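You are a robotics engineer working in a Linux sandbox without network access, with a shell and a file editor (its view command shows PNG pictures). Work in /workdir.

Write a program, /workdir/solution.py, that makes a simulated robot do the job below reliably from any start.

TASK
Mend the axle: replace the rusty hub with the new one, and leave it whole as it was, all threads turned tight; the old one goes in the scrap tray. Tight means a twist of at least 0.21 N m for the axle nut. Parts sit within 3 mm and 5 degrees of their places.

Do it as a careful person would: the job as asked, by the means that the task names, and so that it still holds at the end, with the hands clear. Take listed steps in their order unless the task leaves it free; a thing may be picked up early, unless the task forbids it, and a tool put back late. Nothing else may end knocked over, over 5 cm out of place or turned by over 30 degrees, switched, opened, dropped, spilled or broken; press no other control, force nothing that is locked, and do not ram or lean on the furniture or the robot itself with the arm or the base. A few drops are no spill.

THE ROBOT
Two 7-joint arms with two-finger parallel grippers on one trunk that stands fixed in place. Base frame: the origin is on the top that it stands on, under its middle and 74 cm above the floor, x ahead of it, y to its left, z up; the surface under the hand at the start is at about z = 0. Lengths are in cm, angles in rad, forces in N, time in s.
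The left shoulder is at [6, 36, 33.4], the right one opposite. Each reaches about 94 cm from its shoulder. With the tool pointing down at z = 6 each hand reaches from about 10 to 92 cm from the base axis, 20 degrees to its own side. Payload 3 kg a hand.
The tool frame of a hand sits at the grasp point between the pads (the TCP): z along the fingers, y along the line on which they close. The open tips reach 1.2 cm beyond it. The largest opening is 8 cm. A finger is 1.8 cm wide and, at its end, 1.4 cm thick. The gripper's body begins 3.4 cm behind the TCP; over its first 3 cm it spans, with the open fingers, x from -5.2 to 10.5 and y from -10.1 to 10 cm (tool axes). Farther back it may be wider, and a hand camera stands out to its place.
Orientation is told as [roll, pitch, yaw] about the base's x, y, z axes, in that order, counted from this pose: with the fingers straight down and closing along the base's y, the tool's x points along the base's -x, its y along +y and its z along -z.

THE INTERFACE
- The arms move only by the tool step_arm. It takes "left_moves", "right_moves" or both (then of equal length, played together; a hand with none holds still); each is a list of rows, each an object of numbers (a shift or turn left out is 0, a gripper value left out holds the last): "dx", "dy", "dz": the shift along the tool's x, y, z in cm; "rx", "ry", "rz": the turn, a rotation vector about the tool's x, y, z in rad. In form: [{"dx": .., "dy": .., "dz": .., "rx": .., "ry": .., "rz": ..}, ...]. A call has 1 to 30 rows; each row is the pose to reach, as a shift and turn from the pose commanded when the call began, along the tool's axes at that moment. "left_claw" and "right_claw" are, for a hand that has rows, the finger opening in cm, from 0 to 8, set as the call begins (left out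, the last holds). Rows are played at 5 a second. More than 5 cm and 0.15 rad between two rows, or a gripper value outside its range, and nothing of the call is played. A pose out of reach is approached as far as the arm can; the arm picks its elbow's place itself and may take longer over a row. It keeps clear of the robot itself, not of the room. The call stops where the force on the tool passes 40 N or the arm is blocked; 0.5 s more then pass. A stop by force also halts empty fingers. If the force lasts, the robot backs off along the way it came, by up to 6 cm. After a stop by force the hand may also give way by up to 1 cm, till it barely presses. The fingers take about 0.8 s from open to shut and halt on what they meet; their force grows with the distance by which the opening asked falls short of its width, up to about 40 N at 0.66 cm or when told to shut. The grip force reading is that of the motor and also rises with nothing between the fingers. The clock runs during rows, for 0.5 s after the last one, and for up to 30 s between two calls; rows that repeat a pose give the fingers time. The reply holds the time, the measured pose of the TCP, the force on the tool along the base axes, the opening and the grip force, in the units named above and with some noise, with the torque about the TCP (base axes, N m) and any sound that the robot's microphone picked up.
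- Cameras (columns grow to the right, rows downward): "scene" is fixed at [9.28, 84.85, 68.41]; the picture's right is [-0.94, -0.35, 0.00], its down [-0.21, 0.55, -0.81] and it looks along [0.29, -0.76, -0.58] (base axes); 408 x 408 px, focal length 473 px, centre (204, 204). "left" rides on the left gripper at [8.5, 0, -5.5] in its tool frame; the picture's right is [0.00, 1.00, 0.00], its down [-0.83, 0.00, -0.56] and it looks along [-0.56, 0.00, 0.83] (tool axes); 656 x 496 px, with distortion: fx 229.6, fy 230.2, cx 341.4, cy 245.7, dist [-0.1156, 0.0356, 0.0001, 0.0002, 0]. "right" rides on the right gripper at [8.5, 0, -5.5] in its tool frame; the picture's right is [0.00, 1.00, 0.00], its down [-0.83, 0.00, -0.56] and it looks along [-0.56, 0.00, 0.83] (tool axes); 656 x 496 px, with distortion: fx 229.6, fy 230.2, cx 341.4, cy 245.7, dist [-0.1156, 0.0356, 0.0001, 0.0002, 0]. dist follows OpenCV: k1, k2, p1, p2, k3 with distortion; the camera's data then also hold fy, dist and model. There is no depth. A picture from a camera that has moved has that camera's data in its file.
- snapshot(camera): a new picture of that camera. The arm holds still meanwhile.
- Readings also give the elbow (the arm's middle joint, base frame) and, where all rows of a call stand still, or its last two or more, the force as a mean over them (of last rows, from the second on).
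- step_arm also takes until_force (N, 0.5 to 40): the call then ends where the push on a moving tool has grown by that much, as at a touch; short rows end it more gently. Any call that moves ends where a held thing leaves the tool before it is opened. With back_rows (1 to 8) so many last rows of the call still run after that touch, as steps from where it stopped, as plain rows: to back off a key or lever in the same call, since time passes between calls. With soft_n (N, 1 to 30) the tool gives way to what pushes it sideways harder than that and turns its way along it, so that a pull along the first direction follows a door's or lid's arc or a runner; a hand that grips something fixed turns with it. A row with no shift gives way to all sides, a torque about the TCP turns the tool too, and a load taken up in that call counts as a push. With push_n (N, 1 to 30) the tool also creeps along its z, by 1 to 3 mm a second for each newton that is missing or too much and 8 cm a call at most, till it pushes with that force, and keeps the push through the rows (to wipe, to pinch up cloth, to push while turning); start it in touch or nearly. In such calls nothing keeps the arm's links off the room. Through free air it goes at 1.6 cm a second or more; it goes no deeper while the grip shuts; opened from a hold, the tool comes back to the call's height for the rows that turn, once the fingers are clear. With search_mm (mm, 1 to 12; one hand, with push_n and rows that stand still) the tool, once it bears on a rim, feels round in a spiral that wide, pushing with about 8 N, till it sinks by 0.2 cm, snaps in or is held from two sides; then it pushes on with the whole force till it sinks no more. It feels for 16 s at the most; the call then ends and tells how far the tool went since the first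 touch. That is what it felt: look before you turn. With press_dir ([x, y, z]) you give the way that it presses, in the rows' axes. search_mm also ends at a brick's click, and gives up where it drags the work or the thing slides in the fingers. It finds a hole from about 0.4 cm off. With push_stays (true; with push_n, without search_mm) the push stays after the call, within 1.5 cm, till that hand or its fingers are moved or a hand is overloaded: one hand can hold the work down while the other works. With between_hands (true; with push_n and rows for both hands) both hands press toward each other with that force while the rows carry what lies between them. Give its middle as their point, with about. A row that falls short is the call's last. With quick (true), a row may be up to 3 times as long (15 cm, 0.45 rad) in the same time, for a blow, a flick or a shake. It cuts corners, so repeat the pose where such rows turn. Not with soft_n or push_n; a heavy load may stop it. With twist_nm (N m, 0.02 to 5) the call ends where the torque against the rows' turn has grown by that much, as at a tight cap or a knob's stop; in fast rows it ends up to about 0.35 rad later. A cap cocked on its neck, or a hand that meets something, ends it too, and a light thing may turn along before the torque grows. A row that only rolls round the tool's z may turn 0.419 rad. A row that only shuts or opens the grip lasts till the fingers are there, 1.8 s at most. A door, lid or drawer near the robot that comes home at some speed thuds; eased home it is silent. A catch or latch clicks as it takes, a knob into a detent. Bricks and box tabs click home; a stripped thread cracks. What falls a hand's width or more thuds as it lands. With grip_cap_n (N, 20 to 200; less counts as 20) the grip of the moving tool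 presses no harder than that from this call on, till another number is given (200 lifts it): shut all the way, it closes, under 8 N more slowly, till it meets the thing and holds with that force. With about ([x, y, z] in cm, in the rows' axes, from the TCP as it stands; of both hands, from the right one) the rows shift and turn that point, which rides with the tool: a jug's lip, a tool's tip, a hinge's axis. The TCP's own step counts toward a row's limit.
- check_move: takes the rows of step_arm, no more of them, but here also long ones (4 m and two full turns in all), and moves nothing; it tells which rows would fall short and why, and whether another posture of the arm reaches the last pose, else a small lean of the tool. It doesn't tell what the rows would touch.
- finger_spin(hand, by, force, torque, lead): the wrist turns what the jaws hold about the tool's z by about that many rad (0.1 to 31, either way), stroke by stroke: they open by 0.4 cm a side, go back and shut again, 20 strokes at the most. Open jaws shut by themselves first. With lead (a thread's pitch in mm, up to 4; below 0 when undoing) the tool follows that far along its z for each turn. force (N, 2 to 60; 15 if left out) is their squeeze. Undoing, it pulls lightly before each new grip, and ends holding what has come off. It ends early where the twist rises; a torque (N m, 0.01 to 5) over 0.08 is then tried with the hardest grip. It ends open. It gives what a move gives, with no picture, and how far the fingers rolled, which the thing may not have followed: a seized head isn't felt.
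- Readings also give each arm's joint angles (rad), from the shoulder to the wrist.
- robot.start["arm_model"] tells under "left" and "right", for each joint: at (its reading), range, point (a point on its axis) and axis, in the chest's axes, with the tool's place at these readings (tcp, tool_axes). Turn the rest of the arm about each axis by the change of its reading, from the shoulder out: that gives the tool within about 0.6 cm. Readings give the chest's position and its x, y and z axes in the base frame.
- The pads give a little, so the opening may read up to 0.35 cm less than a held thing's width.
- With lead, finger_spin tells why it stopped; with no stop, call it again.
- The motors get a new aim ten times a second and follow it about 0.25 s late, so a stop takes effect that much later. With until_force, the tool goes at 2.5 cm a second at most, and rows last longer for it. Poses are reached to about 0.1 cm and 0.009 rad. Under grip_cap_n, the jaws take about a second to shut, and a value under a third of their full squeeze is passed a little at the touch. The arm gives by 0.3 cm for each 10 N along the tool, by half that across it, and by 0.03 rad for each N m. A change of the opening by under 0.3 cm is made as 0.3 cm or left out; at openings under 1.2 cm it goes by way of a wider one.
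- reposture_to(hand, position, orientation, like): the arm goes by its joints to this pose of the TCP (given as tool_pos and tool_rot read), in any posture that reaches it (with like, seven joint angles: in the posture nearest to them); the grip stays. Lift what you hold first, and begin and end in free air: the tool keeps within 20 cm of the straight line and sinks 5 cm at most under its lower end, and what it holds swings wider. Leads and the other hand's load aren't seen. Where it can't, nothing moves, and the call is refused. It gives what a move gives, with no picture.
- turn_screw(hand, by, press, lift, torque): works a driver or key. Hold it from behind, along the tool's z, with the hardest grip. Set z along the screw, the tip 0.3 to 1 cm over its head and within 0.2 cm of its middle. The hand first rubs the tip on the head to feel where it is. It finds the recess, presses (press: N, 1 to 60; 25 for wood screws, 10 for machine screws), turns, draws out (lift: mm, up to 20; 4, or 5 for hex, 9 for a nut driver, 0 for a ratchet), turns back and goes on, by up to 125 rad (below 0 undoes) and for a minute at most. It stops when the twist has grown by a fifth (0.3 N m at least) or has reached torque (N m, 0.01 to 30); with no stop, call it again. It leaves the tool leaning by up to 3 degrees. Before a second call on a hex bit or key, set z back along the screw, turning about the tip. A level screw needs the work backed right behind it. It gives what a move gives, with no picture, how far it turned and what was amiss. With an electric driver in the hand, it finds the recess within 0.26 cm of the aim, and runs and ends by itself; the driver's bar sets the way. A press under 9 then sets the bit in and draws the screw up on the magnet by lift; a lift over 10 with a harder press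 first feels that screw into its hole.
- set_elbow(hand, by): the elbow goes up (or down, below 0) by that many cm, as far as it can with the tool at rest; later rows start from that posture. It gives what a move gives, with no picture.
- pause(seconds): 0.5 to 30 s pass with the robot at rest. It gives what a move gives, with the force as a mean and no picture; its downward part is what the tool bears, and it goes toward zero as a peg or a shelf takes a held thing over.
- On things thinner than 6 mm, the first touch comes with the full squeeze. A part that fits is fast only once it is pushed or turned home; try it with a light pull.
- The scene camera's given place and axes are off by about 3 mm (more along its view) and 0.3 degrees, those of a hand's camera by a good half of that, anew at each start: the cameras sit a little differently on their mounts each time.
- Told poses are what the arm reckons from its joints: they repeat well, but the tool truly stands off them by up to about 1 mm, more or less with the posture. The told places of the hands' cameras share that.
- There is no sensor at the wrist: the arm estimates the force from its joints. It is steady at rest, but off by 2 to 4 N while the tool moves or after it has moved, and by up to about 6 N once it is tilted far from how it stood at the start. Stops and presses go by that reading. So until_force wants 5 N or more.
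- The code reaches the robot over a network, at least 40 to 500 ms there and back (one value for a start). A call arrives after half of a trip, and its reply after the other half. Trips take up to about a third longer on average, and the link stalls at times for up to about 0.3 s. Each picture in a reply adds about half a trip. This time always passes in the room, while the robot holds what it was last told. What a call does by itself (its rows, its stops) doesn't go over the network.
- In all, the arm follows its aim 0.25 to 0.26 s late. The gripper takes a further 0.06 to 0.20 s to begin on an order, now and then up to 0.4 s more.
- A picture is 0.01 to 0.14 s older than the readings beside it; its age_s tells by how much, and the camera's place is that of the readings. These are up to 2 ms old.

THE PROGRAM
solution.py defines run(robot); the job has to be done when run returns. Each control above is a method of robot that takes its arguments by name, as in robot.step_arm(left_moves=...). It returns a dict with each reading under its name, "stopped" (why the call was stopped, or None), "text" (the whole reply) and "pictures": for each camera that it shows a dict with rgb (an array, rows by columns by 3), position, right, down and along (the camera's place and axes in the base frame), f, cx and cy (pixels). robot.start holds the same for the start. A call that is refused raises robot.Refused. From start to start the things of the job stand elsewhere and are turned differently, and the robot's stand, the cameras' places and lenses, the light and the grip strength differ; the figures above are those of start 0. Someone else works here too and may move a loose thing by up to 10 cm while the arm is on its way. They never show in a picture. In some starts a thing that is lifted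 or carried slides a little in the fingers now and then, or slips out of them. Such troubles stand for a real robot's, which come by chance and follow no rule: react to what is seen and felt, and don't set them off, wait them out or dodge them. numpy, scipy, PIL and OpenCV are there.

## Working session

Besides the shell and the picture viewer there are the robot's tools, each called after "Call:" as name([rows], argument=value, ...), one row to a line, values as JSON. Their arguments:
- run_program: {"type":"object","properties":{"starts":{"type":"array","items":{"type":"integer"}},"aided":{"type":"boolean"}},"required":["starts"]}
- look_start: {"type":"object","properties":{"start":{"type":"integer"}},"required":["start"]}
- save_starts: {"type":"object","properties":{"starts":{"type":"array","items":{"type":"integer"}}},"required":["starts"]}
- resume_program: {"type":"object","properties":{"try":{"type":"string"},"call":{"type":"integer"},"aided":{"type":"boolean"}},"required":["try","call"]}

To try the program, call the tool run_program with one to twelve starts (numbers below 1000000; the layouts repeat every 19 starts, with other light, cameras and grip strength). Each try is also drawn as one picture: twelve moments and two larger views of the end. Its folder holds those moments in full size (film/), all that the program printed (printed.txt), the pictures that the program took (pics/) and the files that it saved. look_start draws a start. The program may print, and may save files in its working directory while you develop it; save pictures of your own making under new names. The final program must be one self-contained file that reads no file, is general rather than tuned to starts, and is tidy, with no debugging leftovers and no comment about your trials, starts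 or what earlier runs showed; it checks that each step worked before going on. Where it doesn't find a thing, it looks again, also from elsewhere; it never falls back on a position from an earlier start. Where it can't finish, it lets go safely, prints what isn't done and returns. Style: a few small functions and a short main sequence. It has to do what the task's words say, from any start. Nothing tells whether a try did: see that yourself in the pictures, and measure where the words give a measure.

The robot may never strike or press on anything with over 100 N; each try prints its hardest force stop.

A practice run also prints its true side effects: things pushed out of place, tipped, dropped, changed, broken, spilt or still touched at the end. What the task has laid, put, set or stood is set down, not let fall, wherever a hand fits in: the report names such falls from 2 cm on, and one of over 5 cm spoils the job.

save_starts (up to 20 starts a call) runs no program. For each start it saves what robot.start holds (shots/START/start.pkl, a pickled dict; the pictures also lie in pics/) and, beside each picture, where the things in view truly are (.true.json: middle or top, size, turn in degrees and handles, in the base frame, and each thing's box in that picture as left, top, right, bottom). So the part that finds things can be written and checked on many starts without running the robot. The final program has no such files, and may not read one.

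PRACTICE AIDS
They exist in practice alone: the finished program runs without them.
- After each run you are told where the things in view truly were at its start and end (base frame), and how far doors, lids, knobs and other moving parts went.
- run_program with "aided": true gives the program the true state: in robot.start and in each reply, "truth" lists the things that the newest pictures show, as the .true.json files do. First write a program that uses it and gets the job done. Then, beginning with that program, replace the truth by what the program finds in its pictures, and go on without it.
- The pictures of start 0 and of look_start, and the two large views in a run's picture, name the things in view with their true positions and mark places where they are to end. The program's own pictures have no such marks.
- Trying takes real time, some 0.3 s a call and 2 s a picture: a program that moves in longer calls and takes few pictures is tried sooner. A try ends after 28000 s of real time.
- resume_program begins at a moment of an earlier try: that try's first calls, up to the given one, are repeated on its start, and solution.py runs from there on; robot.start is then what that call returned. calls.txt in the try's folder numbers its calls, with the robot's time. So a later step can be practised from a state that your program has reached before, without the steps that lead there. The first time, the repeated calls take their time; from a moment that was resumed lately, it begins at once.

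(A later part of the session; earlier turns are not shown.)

View /workdir/v/m.png

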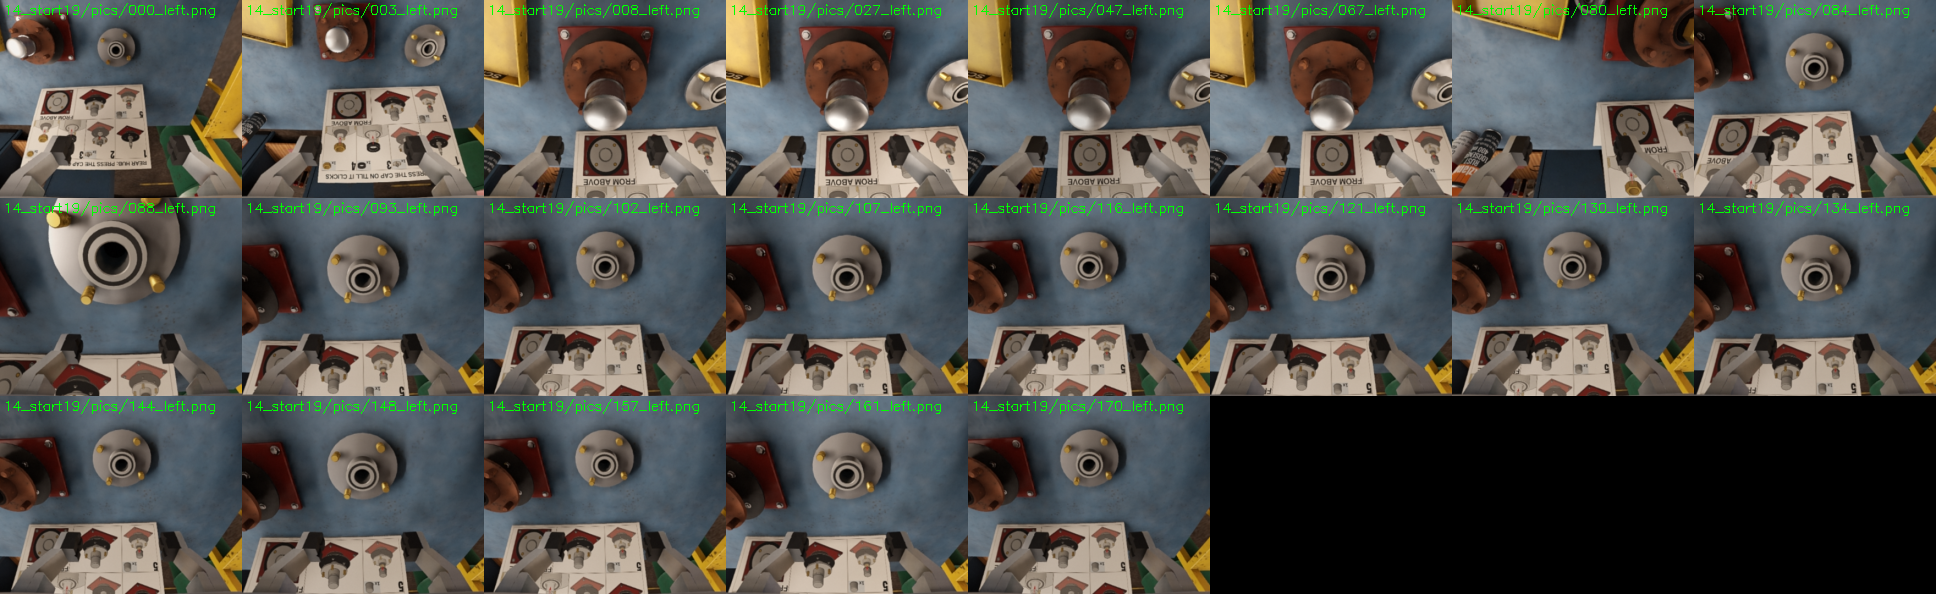

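```bash
cd /workdir && ls && wc -l src/*.py && cat mk.sh lg.sh && cat src/a_see.py
```

```text
__pycache__
dev
lg.sh
mk.sh
pics
runs
shots
solution.py
src
start0
v
  326 src/a_see.py
  117 src/b_move.py
  396 src/c_job.py
   58 src/z_debug.py
  897 total
#!/bin/sh
# mk.sh [debug files...]: build solution.py
cd /workdir; cat src/a_see.py src/b_move.py src/c_job.py "$@" > solution.py; python3 -m py_compile solution.py && wc -l solution.py
#!/bin/sh
# lg.sh run [grep -v pattern]: condensed log
grep -v "snapshot\|> release\|> carry\|_claw=[1-9]" /workdir/runs/$1/log.txt | sed 's/  */ /g; s/\[ /[/g; s/ \]/]/g; s/the force on the tool changed.*/TOUCH/; s/left hand would fall short: //; s/step moves/m/' | cut -c1-${2:-170}
"""Mend the axle: strip it, scrap the rusty hub and build it up again on the new one.

The left arm does the work and its camera the looking. Lengths are in cm, angles in rad.
A pose is a 4 x 4 matrix; a part's own frame has its origin in the middle of its underside.
"""
from collections import namedtuple

import cv2
import numpy as np
from scipy import ndimage
from scipy.optimize import least_squares
from scipy.spatial.transform import Rotation

UP = np.array([0.0, 0.0, 1.0])


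class Setback(Exception):
    """A step did not work."""


# ---------------------------------------------------------------- poses

def pose(position=(0, 0, 0), turn=(0, 0, 0)):
    """The pose with this position and rotation vector."""
    matrix = np.eye(4)
    matrix[:3, :3] = Rotation.from_rotvec(turn).as_matrix()
    matrix[:3, 3] = position
    return matrix


def tool_pose(position, yaw, lean=0.0, roll=0.0):
    """A pose of the hand; a lean raises the camera's side."""
    matrix = pose(position)
    matrix[:3, :3] = Rotation.from_euler("xyz", [roll, lean, yaw]).as_matrix() * [-1, 1, -1]
    return matrix


def shifted(matrix, shift):
    return pose(shift) @ matrix


def difference(start, end):
    """The shift and the rotation vector from one pose to the other."""
    turn = Rotation.from_matrix(end[:3, :3] @ start[:3, :3].T).as_rotvec()
    return np.r_[end[:3, 3] - start[:3, 3], turn]


def blend(start, end, share):
    """The pose that lies this share of the way from start to end."""
    change = share * difference(np.eye(4), np.linalg.inv(start) @ end)
    return start @ pose(change[:3], change[3:])


def moved(matrix, points):
    return np.asarray(points) @ matrix[:3, :3].T + matrix[:3, 3]


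def heading(vector):
    return np.arctan2(vector[1], vector[0])


def wrapped(angle, period=2 * np.pi):
    return (angle + period / 2) % period - period / 2


def grid(*axes):
    return np.stack(np.meshgrid(*axes, indexing="ij"), -1).reshape(-1, len(axes))


def ring(radius, z, angles, sides=0):
    """Points on a circle, or on a polygon with a flat that far out along x."""
    if sides:
        radius = radius / np.cos(wrapped(angles, 2 * np.pi / sides))
    return np.c_[radius * np.cos(angles), radius * np.sin(angles), np.full(len(angles), z)]


def around(count):
    return (np.arange(count) + 0.5) * 2 * np.pi / count


# ---------------------------------------------------------------- the things

Solid = namedtuple("Solid", "radius low high sides at bore", defaults=[0, (0, 0), -np.inf])
Rim = namedtuple("Rim", "radius z sides at", defaults=[0, (0, 0)])
Shape = namedtuple("Shape", "solids rims colour skin period")

STUDS = grid([-3.54, 3.54], [-3.54, 3.54])
HUB_SOLIDS = [Solid(2.6, 0, 5.2), Solid(6.1, 1.8, 2.6)] + [Solid(0.55, 2.6, 4.4, at=at) for at in STUDS]
HUB_RIMS = ([Rim(6.1, 2.6), Rim(2.6, 5.2), Rim(2.22, 5.2), Rim(1.85, 5.2), Rim(1.25, 5.2)]
            + [Rim(0.55, 4.4, at=at) for at in STUDS])
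SHAPES = {
    "axle": Shape([Solid(7.5, 0, 0.8, 4), Solid(7.4, 4.2, 4.9), Solid(2.0, 0, 6.2), Solid(1.2, 0, 10.6),
                   Solid(1.0, 0, 13.3), Solid(0.42, 0, 15.2)],
                  [Rim(7.5, 0.8, 4), Rim(7.4, 4.93), Rim(2.0, 6.2)], "rust", Rim(8.5, 0.8), np.pi / 2),
    "rusty hub": Shape(HUB_SOLIDS, HUB_RIMS, "rust", Rim(4.4, 2.6), np.pi / 2),
    "new hub": Shape(HUB_SOLIDS, HUB_RIMS, "grey", Rim(4.0, 2.6), np.pi / 2),
    "spacer": Shape([Solid(1.8, 0, 0.9)], [Rim(1.8, 0), Rim(1.8, 0.9), Rim(1.07, 0.9)],
                    "grey", Rim(1.4, 0.45), 0),
    "nut": Shape([Solid(1.5, 0, 1.3, 6)], [Rim(1.5, 0.1, 6), Rim(1.5, 1.3, 6), Rim(1.0, 1.4)],
                 "yellow", Rim(1.25, 0.7), np.pi / 3),
    "cap": Shape([Solid(2.35, 0, 3.9), Solid(2.2, 0, 4.27)], [Rim(2.56, 0.63), Rim(2.35, 3.9), Rim(2.2, 4.27)],
                 "grey", Rim(1.2, 3.0), 0),
    "tray": Shape([Solid(9.5, 0, 0.4, 4), Solid(9.5, 0, 3.5, 4, bore=9.1)], [Rim(9.5, 3.5, 4)],
                  "yellow", Rim(5.5, 0.4), np.pi / 2),
}


def rim_points(rim, angles):
    return ring(rim.radius, rim.z, angles, rim.sides) + np.r_[rim.at, 0]


def distance_to(things, points):
    """How far each point lies outside the nearest of these things (below 0: inside)."""
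    nearest = np.full(points.shape[:-1], np.inf)
    for name, place in things.items():
        x, y, z = np.moveaxis(moved(np.linalg.inv(place), points), -1, 0)
        for solid in SHAPES[name].solids:
            out = np.hypot(x - solid.at[0], y - solid.at[1])
            if solid.sides:
                out = out * np.cos(wrapped(np.arctan2(y, x), 2 * np.pi / solid.sides))
            out = np.maximum(out - solid.radius, solid.bore - out)
            over = np.maximum(solid.low - z, z - solid.high)
            gap = np.where((out > 0) & (over > 0), np.hypot(out, over), np.maximum(out, over))
            nearest = np.minimum(nearest, gap)
    return nearest


def outline(name, things, eye, spacing):
    """Pairs of close points along those edges of a thing that the eye sees, in the thing's frame."""
    shape, place, pairs = SHAPES[name], things[name], []
    for rim in shape.rims:
        angles = around(12 * int(np.clip(rim.radius / spacing / 2, 1, 6)))
        pairs.append(np.stack([rim_points(rim, angles + d) for d in (0, 0.01)], 1))
    wall, seen_from = shape.solids[0], moved(np.linalg.inv(place), eye)
    if name == "cap" and np.hypot(*seen_from[:2]) > 2 * wall.radius:
        flanks = heading(seen_from) + np.array([-1, 1]) * np.arccos(wall.radius / np.hypot(*seen_from[:2]))
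        for z in np.arange(wall.low + 0.8, wall.high, spacing):
            pairs.append(np.stack([ring(wall.radius, z + d, flanks) for d in (0, 0.02)], 1))
    pairs = np.concatenate(pairs)
    points = moved(place, pairs[:, 0])
    towards = (eye - points) / np.linalg.norm(eye - points, axis=1, keepdims=True)
    sight = points[:, None] + towards[:, None] * np.geomspace(0.2, 12, 20)[:, None]
    return pairs[(distance_to(things, sight) > -0.04).all(1)]


# ---------------------------------------------------------------- pictures

class View:
    """A picture of the hand's camera, with its colours and edges."""

    def __init__(self, picture, opening, mount, white):
        self.picture, self.opening, self.mount = picture, opening, mount
        self.eye = np.array(picture["position"])
        self.axes = np.array([picture["right"], picture["down"], picture["along"]])
        rgb = picture["rgb"].astype(np.float32) / np.float32(white)
        red, green, blue = cv2.split(cv2.GaussianBlur(rgb, (0, 0), 1.0) + 4)
        warmth = (red - blue) / (red + blue)
        table = (warmth < -0.08) & (warmth > -0.45) & (blue > green) & (green > 1.08 * red)
        self.layers = {"table": table, "grey": ~table & (abs(warmth) < 0.22),
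                       "rust": (warmth > 0.22) & (green < 0.72 * red),
                       "yellow": (warmth > 0.22) & (green >= 0.72 * red)}
        self.tone = cv2.GaussianBlur(np.sqrt(rgb), (0, 0), 0.8)
        du, dv = (cv2.Scharr(self.tone, -1, *order, scale=1 / 32) for order in ((1, 0), (0, 1)))
        uu, vv, uv = (cv2.GaussianBlur(p.sum(2), (0, 0), 1.0) for p in (du * du, dv * dv, du * dv))
        self.slant = ((uu - vv + 2j * uv) / (uu + vv + 0.15)).astype(np.complex64)

    def project(self, points, mount=None):
        """The pixels of these points, and whether they are in the picture and clear of the hand."""
        mount = self.mount if mount is None else mount
        x, y, depth = np.moveaxis(moved(pose(mount[:3], mount[3:]), (points - self.eye) @ self.axes.T), -1, 0)
        x, y = x / np.maximum(depth, 0.1), y / np.maximum(depth, 0.1)
        lens, square = self.picture, x * x + y * y
        k1, k2, p1, p2, k3 = lens["dist"]
        gain = 1 + square * (k1 + square * (k2 + square * k3))
        u = lens["f"] * (x * gain + 2 * p1 * x * y + p2 * (square + 2 * x * x)) + lens["cx"]
        v = lens["fy"] * (y * gain + 2 * p2 * x * y + p1 * (square + 2 * y * y)) + lens["cy"]
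        rows, columns = self.slant.shape
        hand = (y > 0.68) | ((y > 0.22) & (abs(x) > (self.opening / 2 - 0.2) / 10.8))
        shown = (depth > 1) & (square < 4) & (u > 2) & (u < columns - 3) & (v > 2) & (v < rows - 3) & ~hand
        return u + 1j * v, shown

    def read(self, layer, points):
        """A layer's values at these points, and where they are known."""
        pixels, shown = self.project(points)
        pixels = np.where(shown, pixels + 0.5 + 0.5j, 0)
        return layer[pixels.imag.astype(int), pixels.real.astype(int)] * shown, shown

    def edge_match(self, pairs):
        """Near 1 where the picture has an edge along a pair of points, around 0 elsewhere."""
        along = np.diff(self.project(pairs)[0])[..., 0]
        slant, shown = self.read(self.slant, pairs[..., 0, :])
        return -(slant * np.exp(-2j * np.angle(along))).real, shown

    def edges_near(self, pairs, reach):
        """The strongest edge across each pair: which pairs have one, its pixel and its normal."""
        pixels, shown = self.project(pairs)
        normals = 1j * np.exp(1j * np.angle(pixels[:, 1] - pixels[:, 0]))
        steps = np.arange(-reach - 0.5, reach + 0.6, 0.25)
        line = pixels[:, :1] + normals[:, None] * steps
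        tones = np.stack([ndimage.map_coordinates(channel, [line.imag, line.real], order=1, mode="nearest")
                          for channel in cv2.split(self.tone)], -1)
        rise = ndimage.gaussian_filter1d(np.linalg.norm(tones[:, 4:] - tones[:, :-4], axis=2), 1.5, mode="nearest")
        best = rise.argmax(1)
        found = shown[:, 0] & (best > 0) & (best < rise.shape[1] - 1) & (rise.max(1) > 0.3)
        return found, (pixels[:, 0] + normals * steps[2:-2][best])[found], normals[found]


def share(readings):
    """The mean of what several views read, along the last axis; what is mostly unseen counts less."""
    total = sum(values.sum(-1) for values, _ in readings)
    count = sum(shown.sum(-1) for _, shown in readings)
    return total / np.maximum(count, 0.6 * readings[0][1].shape[-1] * min(len(readings), 2))


def colour_share(name, place, views, shifts=np.zeros(3)):
    """How much of a thing at this place, or shifted from it, shows the thing's colour."""
    shape = SHAPES[name]
    skin = moved(place, rim_points(shape.skin, around(8))) + shifts[..., None, :]
    return share([view.read(view.layers[shape.colour], skin) for view in views])


def edge_share(name, things, views, shifts=np.zeros(3)):
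    """How well the pictures show the outline of a thing at its place, or shifted from it."""
    outlines = [moved(things[name], outline(name, things, view.eye, 0.5)) for view in views]
    readings = [view.edge_match(pairs + shifts[..., None, None, :]) for view, pairs in zip(views, outlines)]
    count = sum(shown.sum(-1) for _, shown in readings)
    return sum(values.sum(-1) for values, _ in readings) / np.maximum(count, 20)


def fit(names, things, views, spread, mount_spread=None):
    """Move the named things as one till their edges lie on those in the pictures.

    spread says how far off they may be: across their axis, along it and in tilt. With mount_spread
    the camera's mount is corrected as well. Returns the new places.
    """
    first, mount, (across, along, tilt) = things[names[0]], views[0].mount, spread
    scales = np.r_[across, across, along, tilt, tilt, 0.1 * bool(SHAPES[names[0]].period), mount_spread or []]
    relative = {name: np.linalg.inv(first) @ things[name] for name in names}
    start, values = mount.copy(), np.zeros(len(scales))

    def state(values):
        change = values * scales
        return first @ pose(change[:3], change[3:6]), start + change[6:] if mount_spread else start

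    def misfit(values):
        place, mounted = state(values)
        gaps = [((view.project(moved(place, points), mounted)[0] - pixels) / normals).real
                for view, points, pixels, normals in sightings]
        gaps = np.concatenate(gaps)
        return np.r_[np.sign(gaps) * np.sqrt(np.log1p((gaps / 0.5) ** 2)) * 0.5, values]

    places = {name: things[name] for name in names}
    for reach in (4, 2.5, 1.5, 1.5):
        sightings = []
        for view in views:
            pairs = np.concatenate([moved(relative[name], outline(name, things | places, view.eye, 0.2))
                                    for name in names])
            found, pixels, normals = view.edges_near(moved(places[names[0]], pairs), reach)
            sightings.append((view, pairs[found, 0], pixels, normals))
        values = least_squares(misfit, values, max_nfev=12).x
        place, mount[:] = state(values)
        places = {name: place @ relative[name] for name in names}
    return places


def best_shift(name, things, views, shifts):
    """The thing's place, shifted to where its outline matches best."""
    return shifted(things[name], shifts[edge_share(name, things, views, shifts).argmax()])


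def best_turn(name, things, views):
    """The thing's place, turned about its own axis to where its outline matches best."""
    period = SHAPES[name].period
    turns = [things[name] @ pose(turn=angle * UP) for angle in np.arange(-period / 2, period / 2, 0.05)]
    return max(turns, key=lambda turn: edge_share(name, things | {name: turn}, views), default=things[name])


def search(name, rests, spots, views):
    """Where among the spots, lying in which of these ways, a thing shows best: (score, place) for each way."""
    found = []
    for rest in rests:
        colour = colour_share(name, rest, views, spots)
        likely = np.argsort(-colour)[:min(3000, max(1, np.sum(colour > 0.4)))]
        pairs = moved(rest, outline(name, {name: rest}, 100 * UP, 0.7))
        edges = share([view.edge_match(pairs + spots[likely, None, None]) for view in views])
        score = edges * np.minimum(colour[likely] / 0.7, 1)
        found.append((score.max(), shifted(rest, spots[likely[score.argmax()]])))
    return sorted(found, key=lambda item: -item[0])


class Room:
    """Where the table is bare, and what else stands on it.

    Space is empty above every point behind which some picture shows the table or a known thing.
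    """

    CORNER, SIZE = np.array([-8, -55, 0]), (92, 130, 46)

    def __init__(self, views, things):
        cells = grid(*map(np.arange, self.SIZE)) + self.CORNER
        empty = np.any([view.read(self.open_ground(view, things), cells)[0] for view in views], 0).reshape(self.SIZE)
        empty[..., 29] = True
        heights, table = empty.argmax(2), np.zeros(self.SIZE[:2], np.uint8)
        cv2.fillConvexPoly(table, cv2.convexHull(cv2.findNonZero(np.uint8(heights == 0))), 1)
        covered = ndimage.binary_opening(ndimage.binary_erosion(table, iterations=2) & (heights > 0))
        self.gaps = ndimage.distance_transform_edt(np.arange(self.SIZE[2]) >= (heights * covered)[..., None])
        self.bare = ndimage.distance_transform_edt(table & ~covered)

    @staticmethod
    def open_ground(view, things):
        ground = cv2.morphologyEx(np.uint8(view.layers["table"]), cv2.MORPH_OPEN, np.ones((5, 5)))
        for name, place in things.items():
            for solid in SHAPES[name].solids:
                hull = [ring(solid.radius + 1.2, z, around(24), solid.sides) for z in (solid.low, solid.high + 2)]
                pixels, shown = view.project(moved(place, np.concatenate(hull)))
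                if shown.any():
                    cv2.fillConvexPoly(ground, cv2.convexHull(np.int32(np.c_[pixels.real, pixels.imag][shown])), 1)
        return ground

    def gap(self, points):
        """The distance from these points to the nearest obstacle."""
        return ndimage.map_coordinates(self.gaps, np.moveaxis(points - self.CORNER, -1, 0), order=1, mode="nearest")

    def bare_around(self, points):
        """How far the table is bare around these points."""
        return ndimage.map_coordinates(self.bare, (points - self.CORNER)[:, :2].T, order=1)
```

```bash
cd /workdir && cat src/b_move.py && cat src/z_debug.py && cat dev/u.py
```

```text
# ---------------------------------------------------------------- the arm

SHOULDER = np.array([6.0, 36.0, 33.4])
WRIST_MIDDLE = -0.785  # of the last joint's range
ROW_KEYS = ("dx", "dy", "dz", "rx", "ry", "rz")


def outward(position):
    """The yaw at which the hand points the way the arm does."""
    return heading(position - SHOULDER)


def angles_of(tool):
    """Yaw, lean and roll of a hand's pose."""
    return Rotation.from_matrix(tool[:3, :3] * [-1, 1, -1]).as_euler("xyz")[::-1]


def between(start, end, step, turn=0.12, yaw_near=0.0):
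    """Evenly spaced poses of the hand after start, up to end; the yaw turns by about yaw_near."""
    first, last = (np.r_[tool[:3, 3], angles_of(tool)] for tool in (start, end))
    change = last - first
    change[3] = yaw_near + wrapped(change[3] - yaw_near)
    count = int(np.ceil(max(np.linalg.norm(change[:3]) / step, np.linalg.norm(change[3:]) / turn, 1)))
    return [tool_pose(values[:3], *values[3:]) for values in np.linspace(first, first + change, count + 1)[1:]]


def hand_balls(tool, opening):
    """Centres and radii of balls that cover the fingers, the body, the camera and the wrist."""
    half = opening / 2
    balls = [(0, side * y, z, radius) for side in (-1, 1) for y, z, radius in
             ((half + 0.7, 0.3, 0.9), (half + 1.0, -1.3, 1.2), (half + 1.8, -3, 1.4),
              (3.6, -6.2, 2.8), (7.3, -6.2, 2.8), (6.5, -8.5, 3.4))]
    balls = np.array(balls + [(0, 0, -6.2, 2.8), (-3.2, 0, -7.5, 2.2), (5, 0, -7.5, 2.6), (8.5, -1.5, -6.5, 2.4),
                              (8.5, 1.5, -6.5, 2.4), (0, 0, -13, 5.5), (0, 0, -19, 6), (0, 0, -25, 6)])
    wrist = moved(tool, (0, 0, -21))
    inward = np.cross(tool[:3, 2], np.cross(SHOULDER - wrist, tool[:3, 2]))
    joint = wrist + 8.8 * inward / np.linalg.norm(inward)
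    return np.vstack([moved(tool, balls[:, :3]), joint]), np.r_[balls[:, 3], 6]


class Hand:
    """One arm, moved by poses in the base frame: pose is the measured one, aimed the commanded one."""

    def __init__(self, robot, side):
        self.robot, self.side = robot, side
        self.note(robot.start)

    def note(self, reply):
        roll, lean, yaw = reply[f"{self.side}_tool_rot"]
        self.aimed = self.pose = tool_pose(reply[f"{self.side}_tool_pos"], yaw, lean, roll)
        self.opening, self.wrist = reply[f"{self.side}_opening"], reply[f"{self.side}_joint angles"][6]
        self.stopped, self.text = reply.get("stopped") or "", reply.get("text", "")

    def route(self, target, step, turn=0.12):
        """Poses on the straight way to the target, turning the way that keeps the wrist in its range."""
        swing = wrapped(outward(target[:3, 3]) - outward(self.aimed[:3, 3]))
        return between(self.aimed, target, step, turn, WRIST_MIDDLE - self.wrist + swing)

    def moves(self, path):
        rows = [difference(np.eye(4), np.linalg.inv(self.aimed) @ tool) for tool in path]
        return {f"{self.side}_moves": [dict(zip(ROW_KEYS, map(float, row))) for row in rows]}

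    def reaches(self, target, above):
        """Whether the arm gets above the target and from there down to it."""
        path = self.route(shifted(target, above * UP), 25, 0.8) + [target]
        return "every row is in reach" in self.robot.check_move(**self.moves(path))["text"]

    def play(self, path, **options):
        """Play poses as rows. Returns False if the arm stopped on the way."""
        for first in range(0, len(path), 24):
            rows = path[first:first + 24]
            self.note(self.robot.step_arm(**self.moves(rows), **options))
            if "left the tool" in self.stopped:
                raise Setback("it slipped out of the fingers")
            if self.stopped:
                return False
            if np.linalg.norm(difference(self.pose, rows[-1])[:3]) < 0.25:
                self.aimed = blend(rows[-1], self.pose, 0.3)
        return True

    def go(self, *stations, step=4.0):
        """Move through free air."""
        path = [tool for a, b in zip((self.aimed,) + stations, stations) for tool in between(a, b, step)]
        if not self.play(path + path[-1:]):
            raise Setback(f"the arm was stopped ({self.stopped})")
        if np.linalg.norm(difference(self.pose, stations[-1])[:3]) > 1.0:
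            raise Setback("the arm did not get there")

    def aim(self, target):
        """Go to a pose close by, as exactly as the arm can."""
        for slack in (0.07, 0.11, 0.11):
            if np.linalg.norm(difference(self.pose, target) * [1, 1, 0.3, 4, 4, 2]) > slack:
                self.go(target, step=1.0)

    def rise(self, height, step=2.0):
        self.go(shifted(self.aimed, height * UP), step=step)

    def lower(self, z, step=0.3):
        """Go straight down to this height or till something is touched. Returns True at a touch."""
        path = between(self.aimed, shifted(self.aimed, (z - self.aimed[2, 3]) * UP), step)
        return not self.play(path + path[-1:], until_force=8)

    def press(self, force, rows=2, **options):
        """Push straight down with this force."""
        down = self.pose[:3, :3].T @ -UP
        self.play([self.aimed] * rows, push_n=force, press_dir=[float(v) for v in down], **options)
        self.aimed = self.pose

    def jaws(self, opening):
        self.play([self.aimed], **{f"{self.side}_claw": float(min(opening, 8))})

    def spin(self, turns, **options):
        """Turn the nut between the fingers along its thread; below 0 undoes it."""
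        self.note(self.robot.finger_spin(hand=self.side, by=2 * np.pi * turns, force=30,
                                         lead=1.5 * np.sign(turns), **options))


# ======== debug wrapper (not part of the final program)
import pickle, time as _time
np.set_printoptions(precision=2, suppress=True, linewidth=220)
_NM = {'dust cap': 'cap', 'axle nut': 'nut', 'thrust spacer': 'spacer', 'rusty hub': 'rusty hub', 'new hub': 'new hub', 'scrap tray': 'tray'}
_LOG, _DEPTH, _S = open("log.txt", "w", buffering=1), [0], dict(t=0, n=0, truth={}, job=None, shots=[])
def _log(*a): print(f"{_S['n']:3d} {_S['t']:6.1f}" + "  " * _DEPTH[0], *a, file=_LOG)
class _Robot:
    def __init__(s, r): s._r, s.start, s.Refused = r, r.start, r.Refused
    def __getattr__(s, k):
        def call(**a):
            hook = globals().get("_HOOK")
            r = hook(s._r, k, a) if hook else getattr(s._r, k)(**a)
            _S['n'] += 1; _S['t'] = r.get('time', _S['t'])
            for t in r.get('truth') or []:
                if t['name'] in _NM and k == 'snapshot': _S['truth'][_NM[t['name']]] = t
            if k == 'snapshot':
                j = _S['job']; p = dict(r['pictures'][a['camera']])
                pickle.dump(dict(pic={q: v for q, v in p.items() if q != 'rgb'}, png=cv2.imencode('.png', p['rgb'])[1], truth=r.get('truth'), things=dict(j.things), mount=j.mount.copy(), white=j.white, opening=j.hand.opening, tool=j.hand.pose, held=j.held, grip=j.grip), open(f"v{_S['n']:03d}.pkl", "wb"))
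                _log("snapshot")
            elif k == 'check_move':
                if "every row is in reach" not in r['text']: _log("check: NO", r['text'].split("\n")[-1][:130])
            else:
                ex = [l[:60] for l in r['text'].split("\n") if l.startswith(("heard", "fingers rolled")) or "out of reach" in l]
                o = {q: (len(v) if q.endswith('moves') else v) for q, v in a.items() if q not in ('press_dir', 'hand', 'force', 'lead')}
                _log(k[:4], *[f"{q[-5:]}={v:.3g}" for q, v in o.items()], np.array(r['left_tool_pos']), np.array(r['left_tool_rot']), 'F', np.array(r['left_wrist_force']).round(), 'op', r['left_opening'], (r['stopped'] or '').split('hand): ')[-1][:60], *ex)
            return r
        return call
def _vs(name):
    j, t = _S['job'], _S['truth'].get(name)
    if name not in j.things: return ''
    p = j.things[name]; m = middle(name, p) if name in PARTS else p[:3, 3]
    o = f"at {m} yaw {np.degrees(heading(p[:3, 0])):.0f} tilt {np.degrees(tilt_of(p)):.0f}"
    if t: o += f" ERR {m - (t.get('centre') or t['top'])} true tilt {t.get('tilt')} yaw {t['yaw']}"
    return o
def _wrap(name):
    f = getattr(Job, name)
    def g(self, *a, **k):
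        _S['job'] = self; who = a[0] if a and isinstance(a[0], str) else self.held
        loud = name not in ('measure', 'measure_grip', 'measure_axle')
        if loud: _log(">", name, who or '', _vs(who) if name in ('take',) else '')
        _DEPTH[0] += 1; before = self.things.get('axle'); g0 = self.grip
        try: r = f(self, *a, **k)
        except Setback as e: _log("SETBACK", e); raise
        finally: _DEPTH[0] -= 1
        if name == 'measure': _log("measure", who, r, f"e={edge_share(who, self.things, a[1]):.2f} c={colour_share(who, self.things[who], a[1]):.2f}", _vs(who))
        if name == 'measure_grip': _log("grip", who, f"e={edge_share(who, self.things, [a[0]]):.2f}", self.grip[:3, 3], 'change', difference(g0, self.grip), _vs(who))
        if name in ('measure_axle', 'calibrate'): _log("axle", self.things['axle'][:3, 3], difference(before, self.things['axle'])[:3], self.mount if name == 'calibrate' else '')
        if name in ('take_off', 'scrap', 'put_on', 'find'): _log("<", name, who, r, _vs(who), f"cpu {_time.process_time():.0f}")
        return r
    g.__name__ = name; setattr(Job, name, g)
for _n in "survey calibrate measure measure_axle measure_grip check find take unscrew carry release set_down slide_on tighten press_home let_go take_off scrap put_on".split():
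    if hasattr(Job, _n): _wrap(_n)
_run = run
def run(robot):
    try: _run(_Robot(robot))
    finally: _log("END cpu", _time.process_time())
import sys,pickle,glob,time,types
exec(open('/workdir/src/a_see.py').read()+open('/workdir/src/b_move.py').read()+open('/workdir/src/c_job.py').read())
np.set_printoptions(precision=2,suppress=True,linewidth=200)
def load(f): return pickle.load(open(f,'rb'))
def shot(f,mount=None):
    d=load(f); p=dict(d['pic'],rgb=cv2.imdecode(d['png'],1)); d['view']=View(p,d['opening'],d['mount'] if mount is None else mount,d['white']); return d
def fakejob(run,n):
    fs=sorted(glob.glob(f'/workdir/runs/{run}/v*.pkl')); d=shot(f'/workdir/runs/{run}/v{n:03d}.pkl')
    j=Job.__new__(Job); j.things=d['things']; j.held,j.grip,j.mount,j.white=d['held'],d['grip'],d['mount'],d['white']
    h=j.hand=Hand.__new__(Hand); h.aimed=h.pose=d['tool']; h.opening=d['opening']; h.wrist=wrapped(angles_of(h.pose)[0]-outward(h.pose[:3,3]))
    j.room=Room([shot(f)['view'] for f in fs[:5]],shot(fs[5])['things']); return j,d
def draw(view,things,names,box=None,sc=3,gain=.75,out=640):
    im=view.picture['rgb'][...,::-1]; pts=[np.zeros(0,complex)]
    for n in names:
        px,sh=view.project(moved(things[n],outline(n,things,view.eye,.25))[:,0]); pts.append(px[sh])
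    px=np.concatenate(pts)
    if box is None:
        c=px.mean() if len(px) else 340+240j; h=int(320/sc); box=(int(c.real)-h,int(c.imag)-h,2*h)
    x0,y0,w=box; sc=out/w; M=np.float32([[sc,0,-(x0-.5)*sc-.5],[0,sc,-(y0-.5)*sc-.5]])
    im=cv2.warpAffine((255*(im/255.)**gain).astype(np.uint8),M,(out,out),flags=cv2.INTER_CUBIC)
    for p in px: cv2.circle(im,(int((M[0]@[p.real,p.imag,1])*16),int((M[1]@[p.real,p.imag,1])*16)),12,(0,255,0),-1,cv2.LINE_AA,4)
    return im
def sheet(ims,cols,f='/workdir/v/m.png',sc=1):
    ims=list(ims)
    while len(ims)%cols: ims.append(np.zeros_like(ims[0]))
    im=np.vstack([np.hstack(ims[i:i+cols]) for i in range(0,len(ims),cols)]); cv2.imwrite(f,cv2.resize(im,None,fx=sc,fy=sc,interpolation=cv2.INTER_AREA))
def label(im,t): cv2.putText(im,t,(4,14),0,.5,(0,255,255),1); return im
```

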